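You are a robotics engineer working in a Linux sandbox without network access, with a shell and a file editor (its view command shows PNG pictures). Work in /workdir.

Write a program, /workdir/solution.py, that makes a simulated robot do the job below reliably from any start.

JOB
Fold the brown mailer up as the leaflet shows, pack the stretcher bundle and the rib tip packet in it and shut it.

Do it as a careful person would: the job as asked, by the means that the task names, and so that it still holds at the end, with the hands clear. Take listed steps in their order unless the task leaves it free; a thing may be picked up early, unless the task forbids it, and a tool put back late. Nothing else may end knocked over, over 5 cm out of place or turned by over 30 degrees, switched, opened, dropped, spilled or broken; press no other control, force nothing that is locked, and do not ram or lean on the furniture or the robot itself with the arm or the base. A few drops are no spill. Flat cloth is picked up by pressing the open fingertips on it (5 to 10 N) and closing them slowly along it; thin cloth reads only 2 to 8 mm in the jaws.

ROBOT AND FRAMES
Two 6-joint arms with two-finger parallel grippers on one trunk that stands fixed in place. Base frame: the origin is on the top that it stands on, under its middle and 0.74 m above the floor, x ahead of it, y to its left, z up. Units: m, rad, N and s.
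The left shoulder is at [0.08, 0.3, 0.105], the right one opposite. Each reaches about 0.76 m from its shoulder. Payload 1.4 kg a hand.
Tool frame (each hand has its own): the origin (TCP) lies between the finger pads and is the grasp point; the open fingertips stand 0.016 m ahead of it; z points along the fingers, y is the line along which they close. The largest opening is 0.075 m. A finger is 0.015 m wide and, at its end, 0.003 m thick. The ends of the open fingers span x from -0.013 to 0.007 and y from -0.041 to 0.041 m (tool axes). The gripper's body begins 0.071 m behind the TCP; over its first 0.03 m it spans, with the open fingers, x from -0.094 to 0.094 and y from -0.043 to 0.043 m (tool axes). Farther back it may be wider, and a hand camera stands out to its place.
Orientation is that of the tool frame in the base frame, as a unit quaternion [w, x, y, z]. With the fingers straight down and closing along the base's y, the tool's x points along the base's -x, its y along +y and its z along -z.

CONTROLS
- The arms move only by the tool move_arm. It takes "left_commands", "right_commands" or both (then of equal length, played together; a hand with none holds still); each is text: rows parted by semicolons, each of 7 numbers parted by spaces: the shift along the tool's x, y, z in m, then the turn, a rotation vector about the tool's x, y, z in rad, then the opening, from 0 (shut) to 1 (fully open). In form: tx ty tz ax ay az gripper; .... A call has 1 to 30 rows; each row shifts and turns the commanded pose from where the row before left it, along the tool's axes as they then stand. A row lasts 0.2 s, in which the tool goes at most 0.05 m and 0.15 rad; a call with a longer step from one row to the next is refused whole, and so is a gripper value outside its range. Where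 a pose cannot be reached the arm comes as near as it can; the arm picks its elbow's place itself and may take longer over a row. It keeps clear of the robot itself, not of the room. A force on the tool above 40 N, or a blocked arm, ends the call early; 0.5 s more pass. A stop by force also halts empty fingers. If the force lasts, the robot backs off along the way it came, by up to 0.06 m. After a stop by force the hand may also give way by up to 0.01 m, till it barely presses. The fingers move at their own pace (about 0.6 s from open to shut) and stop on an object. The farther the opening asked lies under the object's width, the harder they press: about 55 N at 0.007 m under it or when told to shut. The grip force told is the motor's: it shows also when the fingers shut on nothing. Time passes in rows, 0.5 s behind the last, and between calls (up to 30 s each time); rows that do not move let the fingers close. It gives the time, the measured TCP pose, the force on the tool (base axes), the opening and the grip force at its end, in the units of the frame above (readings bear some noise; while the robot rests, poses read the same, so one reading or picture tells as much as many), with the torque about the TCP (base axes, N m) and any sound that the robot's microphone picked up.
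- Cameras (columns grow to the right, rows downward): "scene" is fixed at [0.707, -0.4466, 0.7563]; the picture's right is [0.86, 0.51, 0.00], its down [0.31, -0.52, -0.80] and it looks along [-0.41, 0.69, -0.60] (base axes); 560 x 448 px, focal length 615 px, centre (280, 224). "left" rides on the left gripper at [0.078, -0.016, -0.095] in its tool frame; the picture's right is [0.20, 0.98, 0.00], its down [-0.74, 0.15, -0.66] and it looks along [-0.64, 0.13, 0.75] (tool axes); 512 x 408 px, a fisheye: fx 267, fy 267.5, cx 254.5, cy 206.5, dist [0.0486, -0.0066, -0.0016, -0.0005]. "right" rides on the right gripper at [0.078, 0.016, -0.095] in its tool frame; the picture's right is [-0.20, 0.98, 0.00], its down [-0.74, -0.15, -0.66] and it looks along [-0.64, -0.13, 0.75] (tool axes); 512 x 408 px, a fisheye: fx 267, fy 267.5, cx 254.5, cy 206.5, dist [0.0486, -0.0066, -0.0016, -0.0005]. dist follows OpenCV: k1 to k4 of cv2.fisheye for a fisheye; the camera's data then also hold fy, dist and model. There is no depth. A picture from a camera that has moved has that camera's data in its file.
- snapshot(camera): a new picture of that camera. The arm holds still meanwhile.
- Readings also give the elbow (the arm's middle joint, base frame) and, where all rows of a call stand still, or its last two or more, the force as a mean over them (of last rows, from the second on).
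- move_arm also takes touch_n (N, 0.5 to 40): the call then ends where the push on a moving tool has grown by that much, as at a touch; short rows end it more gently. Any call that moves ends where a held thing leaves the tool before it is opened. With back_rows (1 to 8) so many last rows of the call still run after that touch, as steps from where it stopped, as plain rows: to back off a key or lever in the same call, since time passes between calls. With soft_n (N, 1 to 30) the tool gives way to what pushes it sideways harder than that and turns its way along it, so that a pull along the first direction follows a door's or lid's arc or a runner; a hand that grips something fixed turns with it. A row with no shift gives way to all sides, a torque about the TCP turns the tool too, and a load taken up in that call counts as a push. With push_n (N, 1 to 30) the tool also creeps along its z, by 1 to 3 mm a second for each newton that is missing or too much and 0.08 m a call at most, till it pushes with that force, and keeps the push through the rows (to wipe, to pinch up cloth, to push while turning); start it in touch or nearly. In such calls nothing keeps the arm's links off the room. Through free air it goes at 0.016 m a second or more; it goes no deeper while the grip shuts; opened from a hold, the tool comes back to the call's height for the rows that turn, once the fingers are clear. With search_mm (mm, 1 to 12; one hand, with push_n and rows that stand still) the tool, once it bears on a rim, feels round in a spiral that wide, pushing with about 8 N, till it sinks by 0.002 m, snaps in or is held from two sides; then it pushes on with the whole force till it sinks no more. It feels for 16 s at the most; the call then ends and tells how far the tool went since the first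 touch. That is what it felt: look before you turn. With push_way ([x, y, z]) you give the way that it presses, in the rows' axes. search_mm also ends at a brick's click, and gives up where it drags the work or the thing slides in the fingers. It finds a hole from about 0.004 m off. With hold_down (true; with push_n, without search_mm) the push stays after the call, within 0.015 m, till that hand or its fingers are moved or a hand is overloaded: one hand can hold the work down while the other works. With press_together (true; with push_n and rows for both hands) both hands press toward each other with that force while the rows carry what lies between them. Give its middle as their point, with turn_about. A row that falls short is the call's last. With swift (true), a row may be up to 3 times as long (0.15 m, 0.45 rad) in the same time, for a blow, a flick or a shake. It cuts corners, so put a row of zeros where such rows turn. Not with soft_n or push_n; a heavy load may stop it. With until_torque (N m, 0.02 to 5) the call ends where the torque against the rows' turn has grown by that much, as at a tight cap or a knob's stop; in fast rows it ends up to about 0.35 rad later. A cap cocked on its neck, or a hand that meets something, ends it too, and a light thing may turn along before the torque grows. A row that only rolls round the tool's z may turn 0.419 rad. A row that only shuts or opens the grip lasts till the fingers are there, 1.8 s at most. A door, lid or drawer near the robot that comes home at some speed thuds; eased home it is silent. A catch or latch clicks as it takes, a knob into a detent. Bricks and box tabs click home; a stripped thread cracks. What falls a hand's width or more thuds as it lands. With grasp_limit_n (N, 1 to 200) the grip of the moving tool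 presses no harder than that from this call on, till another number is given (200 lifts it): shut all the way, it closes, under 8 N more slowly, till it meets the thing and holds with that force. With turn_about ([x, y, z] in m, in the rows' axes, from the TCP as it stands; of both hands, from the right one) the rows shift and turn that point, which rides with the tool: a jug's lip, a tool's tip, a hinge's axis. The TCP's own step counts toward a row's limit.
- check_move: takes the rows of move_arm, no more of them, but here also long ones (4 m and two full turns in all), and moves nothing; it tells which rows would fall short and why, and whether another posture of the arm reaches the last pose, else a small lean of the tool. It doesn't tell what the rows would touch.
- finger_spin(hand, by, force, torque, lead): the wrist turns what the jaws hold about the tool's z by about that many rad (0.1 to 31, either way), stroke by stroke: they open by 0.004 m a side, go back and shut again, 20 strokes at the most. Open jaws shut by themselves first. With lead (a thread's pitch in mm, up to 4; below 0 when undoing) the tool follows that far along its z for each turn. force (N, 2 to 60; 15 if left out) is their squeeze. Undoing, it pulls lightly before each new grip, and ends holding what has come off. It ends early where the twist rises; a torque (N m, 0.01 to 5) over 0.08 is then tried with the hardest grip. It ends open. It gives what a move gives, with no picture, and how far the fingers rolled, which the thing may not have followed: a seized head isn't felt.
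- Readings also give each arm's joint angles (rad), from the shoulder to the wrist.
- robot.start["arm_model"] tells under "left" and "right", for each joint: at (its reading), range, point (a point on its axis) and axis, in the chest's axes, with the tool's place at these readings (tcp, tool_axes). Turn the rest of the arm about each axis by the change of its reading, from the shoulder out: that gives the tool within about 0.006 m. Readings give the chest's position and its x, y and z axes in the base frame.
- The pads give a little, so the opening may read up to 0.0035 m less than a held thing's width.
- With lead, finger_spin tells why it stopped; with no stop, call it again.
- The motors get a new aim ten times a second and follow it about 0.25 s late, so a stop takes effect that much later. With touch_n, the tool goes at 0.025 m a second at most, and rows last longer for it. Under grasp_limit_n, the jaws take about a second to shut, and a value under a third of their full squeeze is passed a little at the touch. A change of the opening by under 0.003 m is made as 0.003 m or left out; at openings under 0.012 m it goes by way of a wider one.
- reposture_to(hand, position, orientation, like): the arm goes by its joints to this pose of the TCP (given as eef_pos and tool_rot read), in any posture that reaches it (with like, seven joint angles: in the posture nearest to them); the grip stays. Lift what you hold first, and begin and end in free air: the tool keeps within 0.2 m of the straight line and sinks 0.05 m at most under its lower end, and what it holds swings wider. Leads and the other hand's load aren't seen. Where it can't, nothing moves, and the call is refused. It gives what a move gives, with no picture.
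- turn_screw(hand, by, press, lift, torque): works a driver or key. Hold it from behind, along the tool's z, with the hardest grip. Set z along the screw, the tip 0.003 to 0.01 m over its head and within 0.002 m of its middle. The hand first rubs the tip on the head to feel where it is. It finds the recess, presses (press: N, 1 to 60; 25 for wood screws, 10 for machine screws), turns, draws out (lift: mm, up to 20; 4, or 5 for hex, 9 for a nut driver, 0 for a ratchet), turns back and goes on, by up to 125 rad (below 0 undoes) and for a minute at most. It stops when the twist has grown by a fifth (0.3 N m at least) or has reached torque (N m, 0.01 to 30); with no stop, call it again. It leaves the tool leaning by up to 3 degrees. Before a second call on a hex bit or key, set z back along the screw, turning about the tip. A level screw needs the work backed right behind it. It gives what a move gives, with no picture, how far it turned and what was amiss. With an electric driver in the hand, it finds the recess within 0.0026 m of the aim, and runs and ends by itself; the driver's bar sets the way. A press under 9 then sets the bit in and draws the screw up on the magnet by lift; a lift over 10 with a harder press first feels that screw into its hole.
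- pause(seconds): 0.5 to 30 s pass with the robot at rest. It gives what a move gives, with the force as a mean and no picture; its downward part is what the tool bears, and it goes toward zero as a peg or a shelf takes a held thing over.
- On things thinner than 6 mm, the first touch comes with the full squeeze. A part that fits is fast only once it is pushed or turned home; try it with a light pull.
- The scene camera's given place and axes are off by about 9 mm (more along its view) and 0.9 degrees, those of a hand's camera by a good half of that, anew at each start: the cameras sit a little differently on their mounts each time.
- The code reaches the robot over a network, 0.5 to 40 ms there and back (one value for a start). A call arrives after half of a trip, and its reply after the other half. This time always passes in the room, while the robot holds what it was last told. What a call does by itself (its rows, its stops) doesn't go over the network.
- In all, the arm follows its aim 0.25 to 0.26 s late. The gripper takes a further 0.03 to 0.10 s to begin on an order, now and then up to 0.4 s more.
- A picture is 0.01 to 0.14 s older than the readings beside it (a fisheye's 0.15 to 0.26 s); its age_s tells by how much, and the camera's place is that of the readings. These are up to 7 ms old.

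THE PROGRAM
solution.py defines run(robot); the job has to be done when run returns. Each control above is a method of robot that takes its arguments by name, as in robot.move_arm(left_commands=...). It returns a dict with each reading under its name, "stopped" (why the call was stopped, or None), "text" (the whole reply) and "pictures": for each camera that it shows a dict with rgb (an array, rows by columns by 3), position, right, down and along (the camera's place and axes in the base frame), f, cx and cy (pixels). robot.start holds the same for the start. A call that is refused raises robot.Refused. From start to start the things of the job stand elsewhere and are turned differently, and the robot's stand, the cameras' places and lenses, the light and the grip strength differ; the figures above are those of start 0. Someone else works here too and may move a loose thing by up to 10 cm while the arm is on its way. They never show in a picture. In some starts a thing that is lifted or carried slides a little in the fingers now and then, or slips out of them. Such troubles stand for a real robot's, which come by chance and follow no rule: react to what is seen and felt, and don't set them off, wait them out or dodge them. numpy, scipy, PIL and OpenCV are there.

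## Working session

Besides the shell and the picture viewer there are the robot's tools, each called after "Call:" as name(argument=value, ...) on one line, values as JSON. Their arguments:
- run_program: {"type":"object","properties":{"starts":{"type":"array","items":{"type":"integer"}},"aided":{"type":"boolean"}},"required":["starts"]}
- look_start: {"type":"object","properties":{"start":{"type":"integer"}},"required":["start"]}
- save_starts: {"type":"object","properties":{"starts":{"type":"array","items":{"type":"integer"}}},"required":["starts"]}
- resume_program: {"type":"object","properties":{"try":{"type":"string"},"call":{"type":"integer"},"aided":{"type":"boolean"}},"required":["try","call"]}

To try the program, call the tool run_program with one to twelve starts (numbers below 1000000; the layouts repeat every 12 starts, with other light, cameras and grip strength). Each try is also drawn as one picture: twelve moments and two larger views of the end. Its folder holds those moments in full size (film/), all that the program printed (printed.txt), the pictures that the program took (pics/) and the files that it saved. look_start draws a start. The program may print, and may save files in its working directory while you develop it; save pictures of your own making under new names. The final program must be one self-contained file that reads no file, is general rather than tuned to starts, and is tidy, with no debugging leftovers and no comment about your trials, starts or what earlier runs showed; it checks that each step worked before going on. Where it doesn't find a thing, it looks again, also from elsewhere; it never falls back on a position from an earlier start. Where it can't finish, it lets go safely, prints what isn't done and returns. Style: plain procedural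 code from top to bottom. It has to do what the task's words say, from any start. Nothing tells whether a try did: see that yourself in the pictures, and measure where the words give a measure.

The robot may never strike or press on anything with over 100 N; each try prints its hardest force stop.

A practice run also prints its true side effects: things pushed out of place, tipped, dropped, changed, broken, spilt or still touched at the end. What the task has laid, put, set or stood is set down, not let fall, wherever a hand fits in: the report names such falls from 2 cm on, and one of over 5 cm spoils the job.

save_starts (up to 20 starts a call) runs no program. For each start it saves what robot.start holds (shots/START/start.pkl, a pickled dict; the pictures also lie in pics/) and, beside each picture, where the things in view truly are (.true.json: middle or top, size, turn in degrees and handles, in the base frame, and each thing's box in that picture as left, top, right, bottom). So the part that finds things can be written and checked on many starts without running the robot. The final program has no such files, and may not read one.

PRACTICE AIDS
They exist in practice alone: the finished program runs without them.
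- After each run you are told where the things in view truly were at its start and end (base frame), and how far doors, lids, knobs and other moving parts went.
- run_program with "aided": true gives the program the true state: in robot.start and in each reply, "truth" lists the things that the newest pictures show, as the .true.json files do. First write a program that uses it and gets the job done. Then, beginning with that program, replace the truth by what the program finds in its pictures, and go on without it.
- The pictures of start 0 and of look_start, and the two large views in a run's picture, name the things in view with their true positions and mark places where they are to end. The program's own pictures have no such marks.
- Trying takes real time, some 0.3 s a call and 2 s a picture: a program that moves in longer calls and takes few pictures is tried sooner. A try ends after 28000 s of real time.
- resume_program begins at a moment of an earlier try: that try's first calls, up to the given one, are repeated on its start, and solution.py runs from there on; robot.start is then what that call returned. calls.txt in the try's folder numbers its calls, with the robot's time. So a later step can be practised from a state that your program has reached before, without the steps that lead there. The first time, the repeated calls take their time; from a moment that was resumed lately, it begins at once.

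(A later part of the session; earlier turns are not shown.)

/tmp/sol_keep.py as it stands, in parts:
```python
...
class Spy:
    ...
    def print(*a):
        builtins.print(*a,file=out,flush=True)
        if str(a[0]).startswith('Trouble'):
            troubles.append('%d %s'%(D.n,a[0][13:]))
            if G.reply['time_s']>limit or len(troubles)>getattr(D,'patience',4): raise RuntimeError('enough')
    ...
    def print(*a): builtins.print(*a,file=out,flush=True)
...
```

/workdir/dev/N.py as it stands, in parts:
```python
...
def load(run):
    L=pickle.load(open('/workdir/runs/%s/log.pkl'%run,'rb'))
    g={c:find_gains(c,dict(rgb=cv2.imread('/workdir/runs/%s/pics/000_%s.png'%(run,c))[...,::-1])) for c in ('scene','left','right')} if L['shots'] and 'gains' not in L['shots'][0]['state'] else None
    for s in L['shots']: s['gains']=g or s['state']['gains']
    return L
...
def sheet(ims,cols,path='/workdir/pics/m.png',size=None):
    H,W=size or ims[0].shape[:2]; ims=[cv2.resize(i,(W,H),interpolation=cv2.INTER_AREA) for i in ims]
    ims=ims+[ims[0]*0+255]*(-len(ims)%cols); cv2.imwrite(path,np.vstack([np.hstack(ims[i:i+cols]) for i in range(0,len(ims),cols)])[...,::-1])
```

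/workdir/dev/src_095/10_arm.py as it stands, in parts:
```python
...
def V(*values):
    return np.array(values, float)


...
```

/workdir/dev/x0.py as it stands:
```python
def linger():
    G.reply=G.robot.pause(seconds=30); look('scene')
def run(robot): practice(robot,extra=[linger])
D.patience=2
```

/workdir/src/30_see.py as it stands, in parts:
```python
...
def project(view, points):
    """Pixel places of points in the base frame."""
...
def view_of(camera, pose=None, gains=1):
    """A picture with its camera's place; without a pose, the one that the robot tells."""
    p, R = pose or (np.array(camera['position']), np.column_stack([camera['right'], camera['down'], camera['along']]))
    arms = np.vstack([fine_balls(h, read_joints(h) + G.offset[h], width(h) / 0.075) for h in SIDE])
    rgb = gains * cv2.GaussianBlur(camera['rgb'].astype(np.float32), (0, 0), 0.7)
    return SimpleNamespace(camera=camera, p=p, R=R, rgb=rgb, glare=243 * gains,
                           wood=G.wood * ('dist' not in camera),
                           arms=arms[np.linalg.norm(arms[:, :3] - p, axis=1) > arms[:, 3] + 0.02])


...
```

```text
truly, at the start (base frame, m): brown mailer middle [0.179, 0.129, 0.002], turned 113.0 degrees; stretcher bundle middle [0.109, 0.504, 0.018], turned -178.0 degrees; brown mailer inside top [0.176, 0.128, 0.003], turned 113.0 degrees; rib tip packet middle [0.252, 0.505, 0.019], turned 93.0 degrees; brown mailer right front ear middle [0.21, 0.274, 0.002], turned to -0.0 degrees (shut 90.0, open 0.0); brown mailer front wall middle [0.258, 0.162, 0.002], turned to 0.0 degrees (shut 90.0, open 0.0); brown mailer left front ear middle [0.304, 0.05, 0.002], turned to -0.0 degrees (shut 90.0, open 0.0); brown mailer right outer wall middle [0.128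, 0.251, 0.002], turned to -0.0 degrees (shut 90.0, open 0.0); brown mailer left inner wall middle [0.258, -0.056, 0.002], turned to 0.0 degrees (shut 90.0, open 0.0); brown mailer right wall top middle [0.114, 0.283, 0.002], turned to 0.0 degrees (shut 90.0, open 0.0); brown mailer right inner wall middle [0.101, 0.315, 0.002], turned to 0.0 degrees (shut 90.0, open 0.0); brown mailer left wall top middle [0.244, -0.025, 0.002], turned to 0.0 degrees (shut 90.0, open 0.0); goods board middle [0.154, 0.504, 0.005], turned 90.0 degrees; brown mailer left outer wall middle [0.231, 0.007, 0.002], turned to -0.0 degrees (shut 90.0, open 0.0); brown mailer right back ear middle [0.055, 0.208, 0.002], turned to 0.0 degrees (shut 90.0, open 0.0); brown mailer back wall middle [0.1, 0.096, 0.002], turned to -0.0 degrees (shut 90.0, open 0.0)
truly, at the end (base frame, m): brown mailer middle [0.294, 0.024, 0.002], turned 89.0 degrees; stretcher bundle middle [0.316, 0.02, 0.012], turned -91.0 degrees; rib tip packet middle [0.27, 0.041, 0.013], turned -90.0 degrees; goods board middle [0.154, 0.504, 0.005], turned 90.0 degrees; brown mailer right wall top middle [0.296, 0.122, 0.065], turned to 82.5 degrees (shut 90.0, open 0.0); brown mailer right outer wall middle [0.296, 0.125, 0.033], turned to 89.6 degrees (shut 90.0, open 0.0); brown mailer right inner wall middle [0.296, 0.118, 0.034], turned to 96.8 degrees (shut 90.0, open 0.0); brown mailer right lid wing middle [0.294, 0.114, 0.039], turned to 89.1 degrees (shut 90.0, open 0.0); brown mailer left wall top middle [0.291, -0.074, 0.065], turned to 83.3 degrees (shut 90.0, open 0.0)
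truly, parts that move: brown mailer right front ear turns from 90 (shut) to 0 (open) degrees: -0 at the start, -27.4 to 172 on the way, 89.5 at the end; brown mailer front wall turns from 90 (shut) to 0 (open) degrees: 0 at the start, -3 to 147.7 on the way, 89.2 at the end; brown mailer left front ear turns from 90 (shut) to 0 (open) degrees: -0 at the start, -27.4 to 172 on the way, 89.5 at the end; brown mailer right outer wall turns from 90 (shut) to 0 (open) degrees: -0 at the start, -0.7 to 90.4 on the way, 89.6 at the end; brown mailer left inner wall turns from 90 (shut) to 0 (open) degrees: 0 at the start, 0 to 110.6 on the way, 96 at the end; brown mailer right wall top turns from 90 (shut) to 0 (open) degrees: 0 at the start, 0 to 99.5 on the way, 82.5 at the end; brown mailer right inner wall turns from 90 (shut) to 0 (open) degrees: 0 at the start, 0 to 101.3 on the way, 96.8 at the end; brown mailer left wall top turns from 90 (shut) to 0 (open) degrees: 0 at the start, -0.2 to 99.3 on the way, 83.3 at the end
The mailer is folded, packed and shut.

start 212: the program ran to its end; ended at 866 s after 375 calls; force stops 1, the hardest at 40 N; side effects: none; picture: runs/099_start212/film.png
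truly, at the start (base frame, m): brown mailer middle [0.236, 0.198, 0.002], turned 77.0 degrees; stretcher bundle middle [0.196, 0.577, 0.018], turned 160.0 degrees; brown mailer inside top [0.232, 0.199, 0.003], turned 77.0 degrees; rib tip packet middle [0.329, 0.523, 0.019], turned 71.0 degrees; goods board middle [0.238, 0.56, 0.005], turned 68.0 degrees; white tray middle [-0.145, 0.665, 0.015], turned 90.0 degrees; brown mailer right lid wing middle [0.097, 0.347, 0.002], turned to 0.0 degrees (shut 90.0, open 0.0); brown mailer right inner wall middle [0.283, 0.395, 0.002], turned to 0.0 degrees (shut 90.0, open 0.0); brown mailer right back ear middle [0.182, 0.336, 0.002], turned to 0.0 degrees (shut 90.0, open 0.0); brown mailer right wall top middle [0.275, 0.361, 0.002], turned to 0.0 degrees (shut 90.0, open 0.0); short shaft middle [0.035, 1.025, 0.097], turned 90.0 degrees; brown mailer right outer wall middle [0.267, 0.327, 0.002], turned to -0.0 degrees (shut 90.0, open 0.0); brown mailer left inner wall middle [0.19, 0.002, 0.002], turned to 0.0 degrees (shut 90.0, open 0.0); buffer spring middle [0.1, 1.025, 0.022], turned 90.0 degrees; brown mailer left front ear middle [0.29, 0.061, 0.002], turned to -0.0 degrees (shut 90.0, open 0.0); red rosette middle [0.165, 1.025, 0.021], turned 90.0 degrees
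truly, at the end (base frame, m): brown mailer middle [0.282, 0.02, 0.002], turned 90.0 degrees; stretcher bundle middle [0.304, 0.025, 0.012], turned -89.0 degrees; rib tip packet middle [0.257, 0.038, 0.013], turned -90.0 degrees; goods board middle [0.238, 0.56, 0.005], turned 68.0 degrees; brown mailer right wall top middle [0.282, 0.117, 0.065], turned to 82.2 degrees (shut 90.0, open 0.0); brown mailer right outer wall middle [0.282, 0.121, 0.033], turned to 89.6 degrees (shut 90.0, open 0.0); brown mailer right inner wall middle [0.282, 0.114, 0.034], turned to 97.1 degrees (shut 90.0, open 0.0); brown mailer right lid wing middle [0.281, 0.11, 0.039], turned to 89.1 degrees (shut 90.0, open 0.0)
truly, parts that move: brown mailer right lid wing turns from 90 (shut) to 0 (open) degrees: 0 at the start, 0 to 172 on the way, 89.1 at the end; brown mailer right inner wall turns from 90 (shut) to 0 (open) degrees: 0 at the start, 0 to 109.8 on the way, 97.1 at the end; brown mailer right back ear turns from 90 (shut) to 0 (open) degrees: 0 at the start, -4.3 to 172 on the way, 89.5 at the end; brown mailer right wall top turns from 90 (shut) to 0 (open) degrees: 0 at the start, -0.1 to 99.3 on the way, 82.2 at the end; brown mailer right outer wall turns from 90 (shut) to 0 (open) degrees: -0 at the start, -0.9 to 90.4 on the way, 89.6 at the end; brown mailer left inner wall turns from 90 (shut) to 0 (open) degrees: 0 at the start, 0 to 109.6 on the way, 95.2 at the end; brown mailer left front ear turns from 90 (shut) to 0 (open) degrees: -0 at the start, -25.5 to 172 on the way, 89.5 at the end; brown mailer right front ear turns from 90 (shut) to 0 (open) degrees: -0 at the start, -25.5 to 172 on the way, 89.5 at the end
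The mailer is folded, packed and shut.

start 213: the program ran to its end; ended at 907 s after 411 calls; force stops 0; side effects: none; picture: runs/099_start213/film.png
truly, at the start (base frame, m): brown mailer middle [0.242, 0.159, 0.002], turned 69.0 degrees; stretcher bundle middle [0.211, 0.468, 0.018], turned -124.0 degrees; brown mailer inside top [0.238, 0.16, 0.003], turned 69.0 degrees; rib tip packet middle [0.296, 0.584, 0.019], turned 147.0 degrees; brown mailer right front ear middle [0.364, 0.242, 0.002], turned to -0.0 degrees (shut 90.0, open 0.0); brown mailer right wall top middle [0.302, 0.315, 0.002], turned to 0.0 degrees (shut 90.0, open 0.0); brown mailer right inner wall middle [0.314, 0.347, 0.002], turned to 0.0 degrees (shut 90.0, open 0.0); brown mailer right outer wall middle [0.289, 0.282, 0.002], turned to -0.0 degrees (shut 90.0, open 0.0); brown mailer front wall middle [0.322, 0.128, 0.002], turned to 0.0 degrees (shut 90.0, open 0.0); brown mailer right back ear middle [0.207, 0.302, 0.002], turned to 0.0 degrees (shut 90.0, open 0.0); brown mailer back wall middle [0.162, 0.189, 0.002], turned to -0.0 degrees (shut 90.0, open 0.0); goods board middle [0.238, 0.505, 0.005], turned 144.0 degrees; brown mailer right lid wing middle [0.124, 0.324, 0.002], turned to 0.0 degrees (shut 90.0, open 0.0); brown mailer left front ear middle [0.278, 0.015, 0.002], turned to -0.0 degrees (shut 90.0, open 0.0); brown mailer lid middle [0.084, 0.219, 0.002], turned to -0.0 degrees (shut 90.0, open 0.0); brown mailer left outer wall middle [0.195, 0.035, 0.002], turned to -0.0 degrees (shut 90.0, open 0.0)
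truly, at the end (base frame, m): brown mailer middle [0.296, 0.021, 0.002], turned 86.0 degrees; stretcher bundle middle [0.319, 0.014, 0.012], turned 86.0 degrees; rib tip packet middle [0.275, 0.04, 0.013], turned -95.0 degrees; goods board middle [0.238, 0.505, 0.005], turned 144.0 degrees; brown mailer right wall top middle [0.303, 0.118, 0.065], turned to 80.2 degrees (shut 90.0, open 0.0); brown mailer right outer wall middle [0.303, 0.122, 0.033], turned to 89.6 degrees (shut 90.0, open 0.0); brown mailer right inner wall middle [0.302, 0.115, 0.035], turned to 99.0 degrees (shut 90.0, open 0.0); brown mailer right lid wing middle [0.301, 0.111, 0.039], turned to 89.1 degrees (shut 90.0, open 0.0); white tray middle [-0.145, 0.565, 0.015], turned 90.0 degrees; brown mailer left wall top middle [0.29, -0.077, 0.065], turned to 82.7 degrees (shut 90.0, open 0.0)
truly, parts that move: brown mailer right front ear turns from 90 (shut) to 0 (open) degrees: -0 at the start, -27.8 to 172 on the way, 89.5 at the end; brown mailer right wall top turns from 90 (shut) to 0 (open) degrees: 0 at the start, 0 to 99.4 on the way, 80.2 at the end; brown mailer right inner wall turns from 90 (shut) to 0 (open) degrees: 0 at the start, 0 to 110.7 on the way, 99 at the end; brown mailer right outer wall turns from 90 (shut) to 0 (open) degrees: -0 at the start, -1 to 90.4 on the way, 89.6 at the end; brown mailer front wall turns from 90 (shut) to 0 (open) degrees: 0 at the start, -2.8 to 148.4 on the way, 89.2 at the end; brown mailer right back ear turns from 90 (shut) to 0 (open) degrees: 0 at the start, -2.7 to 172 on the way, 89.5 at the end; brown mailer back wall turns from 90 (shut) to 0 (open) degrees: -0 at the start, -0.1 to 143.6 on the way, 91.2 at the end; brown mailer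 right lid wing turns from 90 (shut) to 0 (open) degrees: 0 at the start, 0 to 172 on the way, 89.1 at the end
The mailer is folded, packed and shut.

start 214: the program ran to its end; ended at 886 s after 385 calls; force stops 0; side effects: none; picture: runs/099_start214/film.png
truly, at the start (base frame, m): brown mailer middle [0.238, -0.134, 0.002], turned 110.0 degrees; stretcher bundle middle [0.125, 0.153, 0.018], turned -172.0 degrees; brown mailer inside top [0.234, -0.135, 0.003], turned 110.0 degrees; rib tip packet middle [0.267, 0.168, 0.019], turned 99.0 degrees; brown mailer left front ear middle [0.359, -0.219, 0.002], turned to -0.0 degrees (shut 90.0, open 0.0); brown mailer left inner wall middle [0.307, -0.323, 0.002], turned to 0.0 degrees (shut 90.0, open 0.0); brown mailer left wall top middle [0.295, -0.291, 0.002], turned to 0.0 degrees (shut 90.0, open 0.0); brown mailer left outer wall middle [0.283, -0.258, 0.002], turned to -0.0 degrees (shut 90.0, open 0.0); brown mailer left back ear middle [0.201, -0.276, 0.002], turned to 0.0 degrees (shut 90.0, open 0.0); brown mailer front wall middle [0.318, -0.104, 0.002], turned to 0.0 degrees (shut 90.0, open 0.0); goods board middle [0.17, 0.158, 0.005], turned 96.0 degrees; brown mailer back wall middle [0.157, -0.163, 0.002], turned to -0.0 degrees (shut 90.0, open 0.0); brown mailer left lid wing middle [0.117, -0.298, 0.002], turned to 0.0 degrees (shut 90.0, open 0.0); brown mailer right front ear middle [0.275, 0.009, 0.002], turned to -0.0 degrees (shut 90.0, open 0.0); brown mailer lid middle [0.079, -0.192, 0.002], turned to -0.0 degrees (shut 90.0, open 0.0); brown mailer right back ear middle [0.117, -0.048, 0.002], turned to 0.0 degrees (shut 90.0, open 0.0)
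truly, at the end (base frame, m): brown mailer middle [0.265, -0.034, 0.002], turned 92.0 degrees; stretcher bundle middle [0.287, -0.035, 0.012], turned 91.0 degrees; brown mailer left wall top middle [0.267, -0.132, 0.065], turned to 82.2 degrees (shut 90.0, open 0.0); goods board middle [0.17, 0.159, 0.005], turned 96.0 degrees; brown mailer left outer wall middle [0.267, -0.135, 0.033], turned to 89.6 degrees (shut 90.0, open 0.0); brown mailer left inner wall middle [0.267, -0.128, 0.034], turned to 97.1 degrees (shut 90.0, open 0.0)
truly, parts that move: brown mailer left front ear turns from 90 (shut) to 0 (open) degrees: -0 at the start, -27.5 to 172 on the way, 89.5 at the end; brown mailer left inner wall turns from 90 (shut) to 0 (open) degrees: 0 at the start, 0 to 110.5 on the way, 97.1 at the end; brown mailer left wall top turns from 90 (shut) to 0 (open) degrees: 0 at the start, 0 to 99.5 on the way, 82.2 at the end; brown mailer left outer wall turns from 90 (shut) to 0 (open) degrees: -0 at the start, -0.8 to 90.4 on the way, 89.6 at the end; brown mailer left back ear turns from 90 (shut) to 0 (open) degrees: 0 at the start, -3.7 to 172 on the way, 89.5 at the end; brown mailer front wall turns from 90 (shut) to 0 (open) degrees: 0 at the start, -3.1 to 147.8 on the way, 89.2 at the end; brown mailer back wall turns from 90 (shut) to 0 (open) degrees: -0 at the start, -0.3 to 143.7 on the way, 91.2 at the end; brown mailer left lid wing turns from 90 (shut) to 0 (open) degrees: 0 at the start, -0.1 to 172 on the way, 89.1 at the end
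The mailer is folded, packed and shut.

start 215: the program ran to its end; ended at 826 s after 365 calls; force stops 0; side effects: none; picture: runs/099_start215/film.png
truly, at the start (base frame, m): brown mailer middle [0.242, 0.194, 0.002], turned 78.0 degrees; stretcher bundle middle [0.154, 0.603, 0.018], turned 115.0 degrees; brown mailer inside top [0.238, 0.195, 0.003], turned 78.0 degrees; rib tip packet middle [0.21, 0.471, 0.019], turned 26.0 degrees; goods board middle [0.172, 0.561, 0.005], turned 23.0 degrees; white tray middle [-0.195, 0.615, 0.015], turned 90.0 degrees; buffer spring middle [0.05, 0.975, 0.022], turned 90.0 degrees; short shaft middle [-0.015, 0.975, 0.097], turned 90.0 degrees; red rosette middle [0.115, 0.975, 0.021], turned 90.0 degrees; brown mailer right lid wing middle [0.1, 0.34, 0.002], turned to 0.0 degrees (shut 90.0, open 0.0); brown mailer right inner wall middle [0.285, 0.391, 0.002], turned to 0.0 degrees (shut 90.0, open 0.0); peg board middle [0.05, 1.005, 0.02], turned 90.0 degrees; brown mailer right back ear middle [0.186, 0.33, 0.002], turned to 0.0 degrees (shut 90.0, open 0.0); brown mailer left inner wall middle [0.199, -0.003, 0.002], turned to 0.0 degrees (shut 90.0, open 0.0); brown mailer right wall top middle [0.278, 0.357, 0.002], turned to 0.0 degrees (shut 90.0, open 0.0); square blue handle middle [0.115, 1.035, 0.037], turned 90.0 degrees
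truly, at the end (base frame, m): brown mailer middle [0.284, 0.038, 0.002], turned 88.0 degrees; stretcher bundle middle [0.306, 0.041, 0.012], turned -92.0 degrees; rib tip packet middle [0.261, 0.059, 0.013], turned -93.0 degrees; goods board middle [0.172, 0.561, 0.005], turned 23.0 degrees; brown mailer right wall top middle [0.288, 0.136, 0.065], turned to 82.7 degrees (shut 90.0, open 0.0); brown mailer right outer wall middle [0.288, 0.139, 0.033], turned to 89.6 degrees (shut 90.0, open 0.0); brown mailer right inner wall middle [0.288, 0.132, 0.034], turned to 96.6 degrees (shut 90.0, open 0.0); brown mailer right lid wing middle [0.287, 0.128, 0.041], turned to 89.0 degrees (shut 90.0, open 0.0)
truly, parts that move: brown mailer right lid wing turns from 90 (shut) to 0 (open) degrees: 0 at the start, -0.1 to 172 on the way, 89 at the end; brown mailer right inner wall turns from 90 (shut) to 0 (open) degrees: 0 at the start, 0 to 106.9 on the way, 96.6 at the end; brown mailer right back ear turns from 90 (shut) to 0 (open) degrees: 0 at the start, -3.8 to 172 on the way, 89.5 at the end; brown mailer left inner wall turns from 90 (shut) to 0 (open) degrees: 0 at the start, 0 to 108.4 on the way, 97.4 at the end; brown mailer right wall top turns from 90 (shut) to 0 (open) degrees: 0 at the start, 0 to 99.5 on the way, 82.7 at the end; brown mailer right outer wall turns from 90 (shut) to 0 (open) degrees: -0 at the start, -0.5 to 90.4 on the way, 89.6 at the end; brown mailer right front ear turns from 90 (shut) to 0 (open) degrees: -0 at the start, -27.8 to 172 on the way, 89.5 at the end; brown mailer back wall turns from 90 (shut) to 0 (open) degrees: -0 at the start, -1.5 to 143.5 on the way, 91.2 at the end
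The mailer is folded, packed and shut.
```

```bash
cd /workdir/dev && ls ../runs/099_start215/film ../runs/099_start215 && cat > c33.py <<'E'
# last scene picture of each try, cropped round the mailer
import sys,json
from N import *
ims=[]
for run in sorted(glob.glob('/workdir/runs/%s_*'%sys.argv[1])):
    f=sorted(glob.glob(run+'/pics/*_scene.png'))[-1]; cam=json.load(open(f[:-4]+'.json')); im=cv2.imread(f)[...,::-1]
    v=SimpleNamespace(camera=cam,p=np.array(cam['position']),R=np.column_stack([cam['right'],cam['down'],cam['along']]))
    u,w=project(v,V(0.278,0.0 if cam['position'][1]>0 else 0.025,0.035)).astype(int)
    c=cv2.resize(cv2.getRectSubPix(np.ascontiguousarray(im),(220,170),(float(u),float(w))),None,fx=1.9,fy=1.9,interpolation=cv2.INTER_CUBIC)
    cv2.putText(c,run.split('start')[-1],(5,22),0,0.8,(255,255,0),2); ims.append(c)
sheet(ims,4)
E
python3 c33.py 099
```

```text
../runs/099_start215:
calls.txt
film
film.png
pics
printed.txt
solution.py

../runs/099_start215/film:
00_0s.png
01_88s.png
02_115s.png
03_229s.png
04_370s.png
05_439s.png
06_513s.png
07_564s.png
08_648s.png
09_759s.png
10_775s.png
11_826s.png
```

View /workdir/pics/m.png

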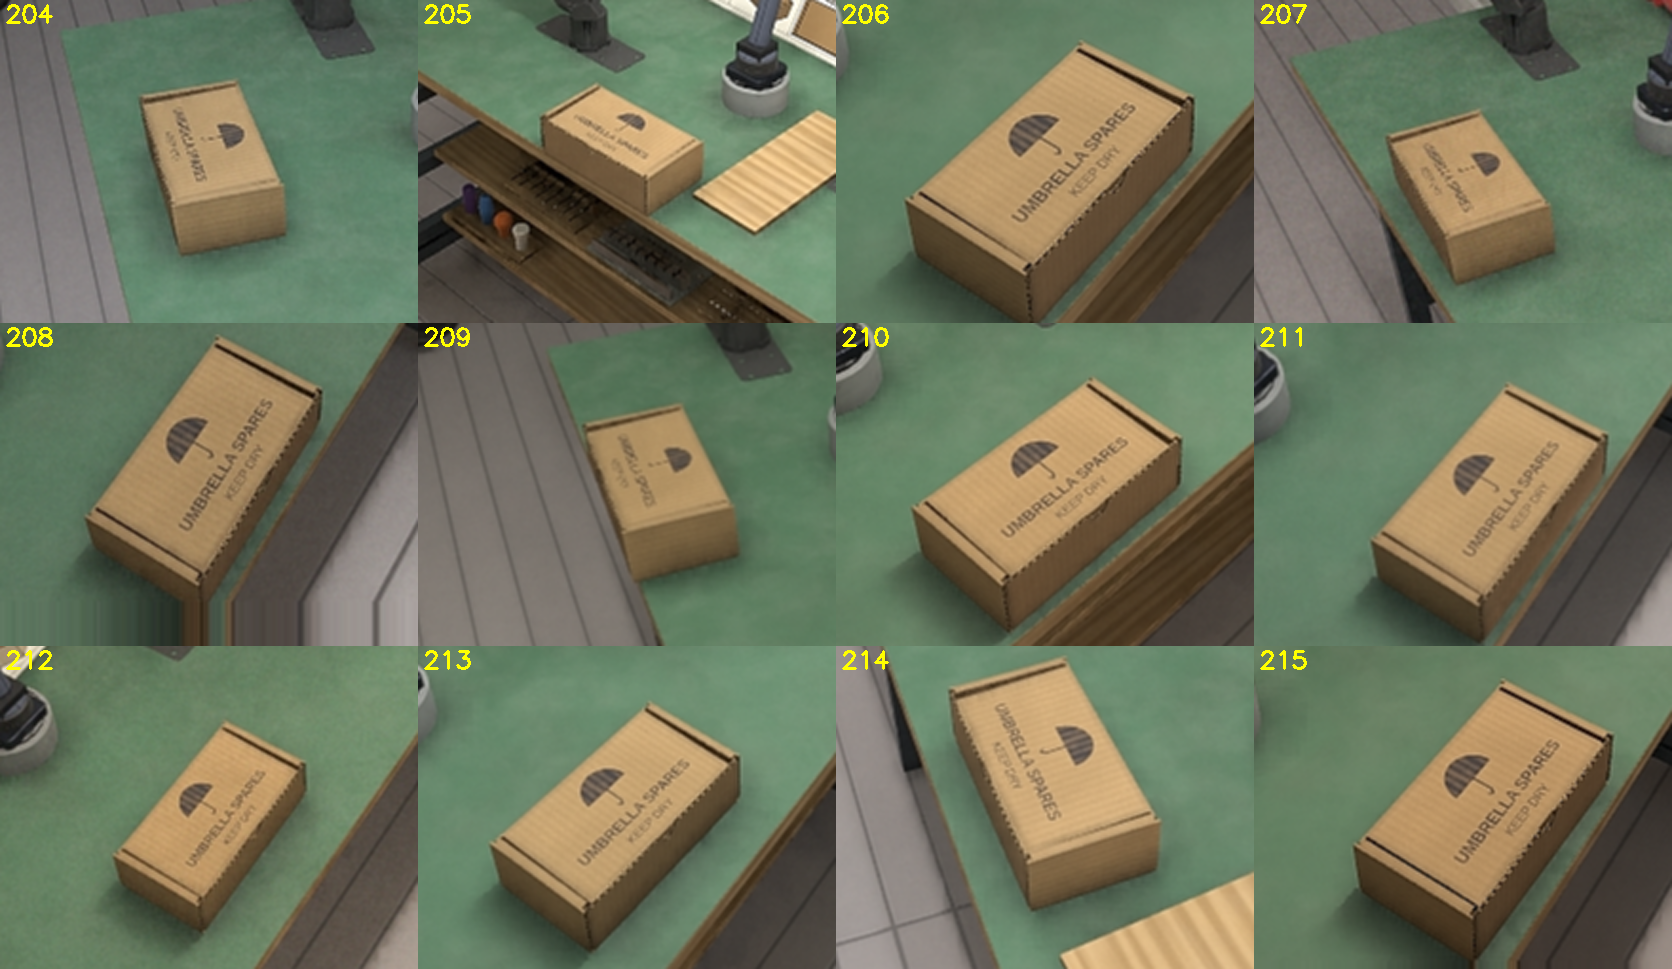

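```bash
cd /workdir
cat runs/099_start2*/printed.txt | sort | uniq -c; grep -v "move_arm$\|snapshot$\|pause$\|reposture_to$" runs/099_start212/calls.txt | head; for s in 206 211 213 205; do echo $s $(ls runs/099_start$s/pics/*.png | sed 's/.*\///; s/.png//; s/_scene/S/; s/_left/L/; s/_right/R/' | tr '\n' ' '); done
cd dev; python3 - <<'E'
from N import *
fs=sorted(glob.glob('/workdir/runs/099_start214/film/*.png'))
ims=[cv2.imread(f)[...,::-1] for f in fs[7:10]]
print(fs[7:10])
g=sorted(glob.glob('/workdir/runs/099_start214/pics/*_scene.png'))
ims+=[cv2.imread(f)[...,::-1] for f in g if 285<int(f.split('/')[-1][:3])<325][:3]
sheet(ims,3,size=(400,500))
E
```

```text
     12 The mailer is folded, packed and shut.
206 000L 000R 000S 003S 007L 011L 016L 021L 025L 029L 037R 041R 045R 049R 053R 057R 059S 060S 061S 065S 078S 082S 097S 099R 113S 115L 120S 123R 140S 142L 146S 148R 154R 159S 161S 163R 171S 173S 178S 180L 184S 186R 204S 206R 210S 212L 217L 223S 225S 227L 234S 236S 238L 256S 257S 260L 264S 268S 270L 278L 279L 285L 289S 290S 292L 301L 302L 309L 311S 313L 318R 331S 333R 337S 339L 345S 350L 354S 356R 362S 364S 368S 370R 379S 395S
211 000L 000R 000S 003S 007L 011L 016L 021L 026L 031L 038R 042R 046R 050R 054R 058R 062S 063S 064S 068S 081S 085S 098S 102S 115S 119S 132S 134R 146S 148L 152S 155R 172S 174L 178S 180R 185R 192S 194S 196R 204S 206S 211S 213L 217S 219R 236S 238R 242S 244L 249L 255S 257S 259L 266S 268S 270L 287S 288S 291L 295S 299S 301L 310L 311L 317L 321S 322S 324L 326L 335L 336L 343L 345S 347L 352R 364S 366R 370S 372L 378S 383L 387S 389R 395S 397S 401S 404R 413S 430S
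213 000L 000R 000S 003S 007L 012L 016L 021L 025L 032L 040R 044R 048R 052R 055R 059R 063S 064S 065S 069S 083S 087S 101S 105S 117S 120S 133S 135R 147S 149L 153S 156R 173S 175L 179S 181R 187R 192S 194S 196R 204S 206S 211S 213L 217S 219R 240S 242R 246S 248L 253L 259S 261S 263L 270S 272S 274L 307S 308S 311L 315S 319S 321L 330L 331L 338L 341S 342S 344L 352L 353L 359L 361S 363L 368R 380S 382R 386S 388L 394S 399L 403S 405R 411S 413S 417S 419R 428S 445S
205 000L 000R 000S 003S 007L 011L 016L 020L 024L 028L 036R 040R 044R 048R 052R 056R 059S 060S 061S 065S 078S 082S 095S 099S 113S 115L 129S 131R 136S 140L 156S 158R 162S 164L 170L 175S 177S 179L 187S 189S 194S 196R 200S 202L 226S 228L 232S 234R 239R 246S 248S 250R 257S 259S 261R 279S 280S 282R 286S 291S 293R 301R 302R 308R 311S 312S 315R 319S 323S 325L 333L 334L 335S 341L 343S 345R 350L 363S 365L 369S 371R 377S 382R 386S 388L 394S 396S 400S 402L 411S 428S
['/workdir/runs/099_start214/film/07_635s.png', '/workdir/runs/099_start214/film/08_746s.png', '/workdir/runs/099_start214/film/09_802s.png']
```

View /workdir/pics/m.png

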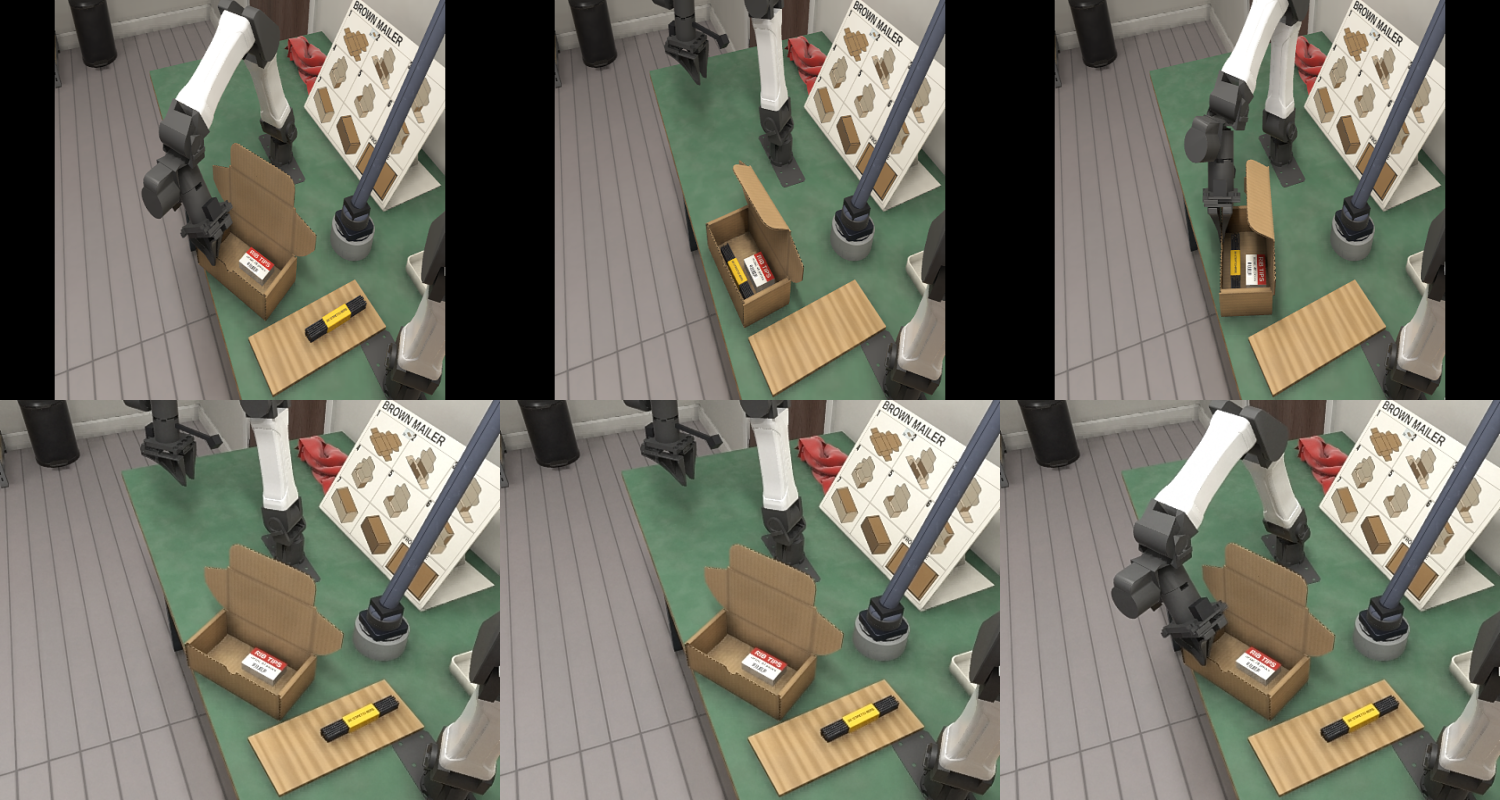

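```bash
cd /workdir && rm -rf dev/src_099 && cp -r src dev/src_099 && dev/mk dev/x0.py
```

```text
(no output)
```

Call:
run_program(starts=[216,217,218,219,220,221,222,223,224,225,226,227], aided=true)

```text
start 216: the program ran to its end; ended at 859 s after 369 calls; force stops 0; side effects: none; picture: runs/100_start216/film.png
truly, at the start (base frame, m): brown mailer middle [0.257, 0.204, 0.002], turned 52.0 degrees; stretcher bundle middle [0.125, 0.55, 0.018], turned -177.0 degrees; brown mailer inside top [0.254, 0.206, 0.003], turned 52.0 degrees; rib tip packet middle [0.268, 0.552, 0.019], turned 94.0 degrees; brown mailer right front ear middle [0.398, 0.248, 0.002], turned to -0.0 degrees (shut 90.0, open 0.0); brown mailer right wall top middle [0.36, 0.336, 0.002], turned to 0.0 degrees (shut 90.0, open 0.0); brown mailer right outer wall middle [0.338, 0.308, 0.002], turned to -0.0 degrees (shut 90.0, open 0.0); brown mailer right inner wall middle [0.381, 0.363, 0.002], turned to 0.0 degrees (shut 90.0, open 0.0); brown mailer right back ear middle [0.265, 0.351, 0.002], turned to 0.0 degrees (shut 90.0, open 0.0); brown mailer front wall middle [0.324, 0.151, 0.002], turned to 0.0 degrees (shut 90.0, open 0.0); brown mailer back wall middle [0.189, 0.256, 0.002], turned to -0.0 degrees (shut 90.0, open 0.0); brown mailer right lid wing middle [0.193, 0.397, 0.002], turned to 0.0 degrees (shut 90.0, open 0.0); brown mailer lid middle [0.123, 0.308, 0.002], turned to -0.0 degrees (shut 90.0, open 0.0); brown mailer left front ear middle [0.249, 0.056, 0.002], turned to -0.0 degrees (shut 90.0, open 0.0); brown mailer left outer wall middle [0.175, 0.099, 0.002], turned to -0.0 degrees (shut 90.0, open 0.0); brown mailer left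 back ear middle [0.116, 0.16, 0.002], turned to 0.0 degrees (shut 90.0, open 0.0)
truly, at the end (base frame, m): brown mailer middle [0.274, 0.021, 0.002], turned 86.0 degrees; stretcher bundle middle [0.295, 0.025, 0.012], turned -94.0 degrees; rib tip packet middle [0.248, 0.042, 0.013], turned -95.0 degrees; goods board middle [0.17, 0.551, 0.005], turned 91.0 degrees; brown mailer right wall top middle [0.281, 0.118, 0.065], turned to 84.8 degrees (shut 90.0, open 0.0); brown mailer right outer wall middle [0.281, 0.122, 0.033], turned to 89.6 degrees (shut 90.0, open 0.0); brown mailer right inner wall middle [0.281, 0.114, 0.034], turned to 94.6 degrees (shut 90.0, open 0.0); brown mailer right lid wing middle [0.279, 0.11, 0.039], turned to 89.1 degrees (shut 90.0, open 0.0)
truly, parts that move: brown mailer right front ear turns from 90 (shut) to 0 (open) degrees: -0 at the start, -26.7 to 172 on the way, 89.5 at the end; brown mailer right wall top turns from 90 (shut) to 0 (open) degrees: 0 at the start, 0 to 99.4 on the way, 84.8 at the end; brown mailer right outer wall turns from 90 (shut) to 0 (open) degrees: -0 at the start, -0.7 to 90.4 on the way, 89.6 at the end; brown mailer right inner wall turns from 90 (shut) to 0 (open) degrees: 0 at the start, 0 to 106.9 on the way, 94.6 at the end; brown mailer right back ear turns from 90 (shut) to 0 (open) degrees: 0 at the start, -3.5 to 172 on the way, 89.5 at the end; brown mailer front wall turns from 90 (shut) to 0 (open) degrees: 0 at the start, -3.1 to 147.5 on the way, 89.2 at the end; brown mailer back wall turns from 90 (shut) to 0 (open) degrees: -0 at the start, -0.4 to 143.6 on the way, 91.2 at the end; brown mailer right lid wing turns from 90 (shut) to 0 (open) degrees: 0 at the start, 0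 to 172 on the way, 89.1 at the end
all done 369 []

start 217: the program ran to its end; ended at 936 s after 388 calls; force stops 0; side effects: none; picture: runs/100_start217/film.png
truly, at the start (base frame, m): brown mailer middle [0.209, -0.174, 0.002], turned 92.0 degrees; stretcher bundle middle [0.059, 0.146, 0.018], turned -179.0 degrees; brown mailer inside top [0.205, -0.174, 0.003], turned 92.0 degrees; rib tip packet middle [0.202, 0.144, 0.019], turned 92.0 degrees; brown mailer left front ear middle [0.298, -0.292, 0.002], turned to -0.0 degrees (shut 90.0, open 0.0); brown mailer front wall middle [0.294, -0.171, 0.002], turned to -0.0 degrees (shut 90.0, open 0.0); brown mailer left outer wall middle [0.214, -0.306, 0.002], turned to -0.0 degrees (shut 90.0, open 0.0); brown mailer left wall top middle [0.215, -0.341, 0.002], turned to 0.0 degrees (shut 90.0, open 0.0); brown mailer left inner wall middle [0.216, -0.375, 0.002], turned to 0.0 degrees (shut 90.0, open 0.0); brown mailer left back ear middle [0.129, -0.298, 0.002], turned to 0.0 degrees (shut 90.0, open 0.0); brown mailer right front ear middle [0.289, -0.05, 0.002], turned to -0.0 degrees (shut 90.0, open 0.0); brown mailer back wall middle [0.124, -0.177, 0.002], turned to -0.0 degrees (shut 90.0, open 0.0); brown mailer right outer wall middle [0.205, -0.041, 0.002], turned to -0.0 degrees (shut 90.0, open 0.0); goods board middle [0.104, 0.146, 0.005], turned 89.0 degrees; brown mailer right inner wall middle [0.202, 0.028, 0.002], turned to 0.0 degrees (shut 90.0, open 0.0); brown mailer right wall top middle [0.203, -0.006, 0.002], turned to 0.0 degrees (shut 90.0, open 0.0)
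truly, at the end (base frame, m): brown mailer middle [0.246, -0.031, 0.002], turned 91.0 degrees; stretcher bundle middle [0.267, -0.028, 0.012], turned 91.0 degrees; rib tip packet middle [0.222, -0.055, 0.013], turned 94.0 degrees; brown mailer left wall top middle [0.247, -0.128, 0.065], turned to 82.3 degrees (shut 90.0, open 0.0); brown mailer left outer wall middle [0.247, -0.132, 0.033], turned to 89.6 degrees (shut 90.0, open 0.0); brown mailer left front ear middle [0.278, -0.128, 0.032], turned to 89.5 degrees (shut 90.0, open 0.0); brown mailer left inner wall middle [0.247, -0.125, 0.034], turned to 97.0 degrees (shut 90.0, open 0.0); goods board middle [0.104, 0.146, 0.005], turned 89.0 degrees
truly, parts that move: brown mailer left front ear turns from 90 (shut) to 0 (open) degrees: -0 at the start, -27.8 to 172 on the way, 89.5 at the end; brown mailer front wall turns from 90 (shut) to 0 (open) degrees: -0 at the start, -2.5 to 148.3 on the way, 89.2 at the end; brown mailer left outer wall turns from 90 (shut) to 0 (open) degrees: -0 at the start, -0.5 to 90.4 on the way, 89.6 at the end; brown mailer left wall top turns from 90 (shut) to 0 (open) degrees: 0 at the start, 0 to 99.4 on the way, 82.3 at the end; brown mailer left inner wall turns from 90 (shut) to 0 (open) degrees: 0 at the start, 0 to 110.8 on the way, 97 at the end; brown mailer left back ear turns from 90 (shut) to 0 (open) degrees: 0 at the start, -10.3 to 172 on the way, 89.5 at the end; brown mailer right front ear turns from 90 (shut) to 0 (open) degrees: -0 at the start, -27.8 to 172 on the way, 89.5 at the end; brown mailer back wall turns from 90 (shut) to 0 (open) degrees: -0 at the start, -0.3 to 141.9 on the way, 91.2 at the end
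all done 388 []

start 218: the program ran to its end; ended at 852 s after 360 calls; force stops 0; side effects: none; picture: runs/100_start218/film.png
truly, at the start (base frame, m): brown mailer middle [0.21, 0.158, 0.002], turned 59.0 degrees; stretcher bundle middle [0.123, 0.602, 0.018], turned 104.0 degrees; brown mailer inside top [0.206, 0.161, 0.003], turned 59.0 degrees; rib tip packet middle [0.154, 0.462, 0.019], turned 15.0 degrees; brown mailer right inner wall middle [0.314, 0.331, 0.002], turned to 0.0 degrees (shut 90.0, open 0.0); brown mailer right front ear middle [0.344, 0.219, 0.002], turned to -0.0 degrees (shut 90.0, open 0.0); brown mailer right wall top middle [0.296, 0.302, 0.002], turned to 0.0 degrees (shut 90.0, open 0.0); brown mailer right outer wall middle [0.278, 0.272, 0.002], turned to -0.0 degrees (shut 90.0, open 0.0); brown mailer right back ear middle [0.2, 0.306, 0.002], turned to 0.0 degrees (shut 90.0, open 0.0); brown mailer front wall middle [0.283, 0.114, 0.002], turned to 0.0 degrees (shut 90.0, open 0.0); brown mailer back wall middle [0.136, 0.203, 0.002], turned to -0.0 degrees (shut 90.0, open 0.0); brown mailer right lid wing middle [0.123, 0.343, 0.002], turned to 0.0 degrees (shut 90.0, open 0.0); brown mailer left front ear middle [0.219, 0.011, 0.002], turned to -0.0 degrees (shut 90.0, open 0.0); brown mailer lid middle [0.065, 0.246, 0.002], turned to -0.0 degrees (shut 90.0, open 0.0); brown mailer left outer wall middle [0.141, 0.045, 0.002], turned to -0.0 degrees (shut 90.0, open 0.0); goods board middle [0.133, 0.558, 0.005], turned 12.0 degrees
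truly, at the end (base frame, m): brown mailer middle [0.286, 0.02, 0.002], turned 88.0 degrees; stretcher bundle middle [0.308, 0.026, 0.012], turned -91.0 degrees; rib tip packet middle [0.264, 0.04, 0.013], turned -93.0 degrees; goods board middle [0.133, 0.558, 0.005], turned 12.0 degrees; brown mailer right wall top middle [0.289, 0.118, 0.065], turned to 82.1 degrees (shut 90.0, open 0.0); brown mailer right outer wall middle [0.289, 0.121, 0.033], turned to 89.6 degrees (shut 90.0, open 0.0); brown mailer right inner wall middle [0.289, 0.114, 0.035], turned to 97.2 degrees (shut 90.0, open 0.0); brown mailer right lid wing middle [0.287, 0.11, 0.039], turned to 89.1 degrees (shut 90.0, open 0.0)
truly, parts that move: brown mailer right inner wall turns from 90 (shut) to 0 (open) degrees: 0 at the start, 0 to 103.3 on the way, 97.2 at the end; brown mailer right front ear turns from 90 (shut) to 0 (open) degrees: -0 at the start, -25.6 to 172 on the way, 89.5 at the end; brown mailer right wall top turns from 90 (shut) to 0 (open) degrees: 0 at the start, 0 to 99.5 on the way, 82.1 at the end; brown mailer right outer wall turns from 90 (shut) to 0 (open) degrees: -0 at the start, -0.7 to 90.4 on the way, 89.6 at the end; brown mailer right back ear turns from 90 (shut) to 0 (open) degrees: 0 at the start, -3.6 to 172 on the way, 89.5 at the end; brown mailer front wall turns from 90 (shut) to 0 (open) degrees: 0 at the start, -3 to 147.2 on the way, 89.2 at the end; brown mailer back wall turns from 90 (shut) to 0 (open) degrees: -0 at the start, -0.3 to 143.8 on the way, 91.2 at the end; brown mailer right lid wing turns from 90 (shut) to 0 (open) degrees: 0 at the start, 0 to 172 on the way, 89.1 at the end
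all done 360 []

start 219: the program ran to its end; ended at 900 s after 378 calls; force stops 0; side effects: none; picture: runs/100_start219/film.png
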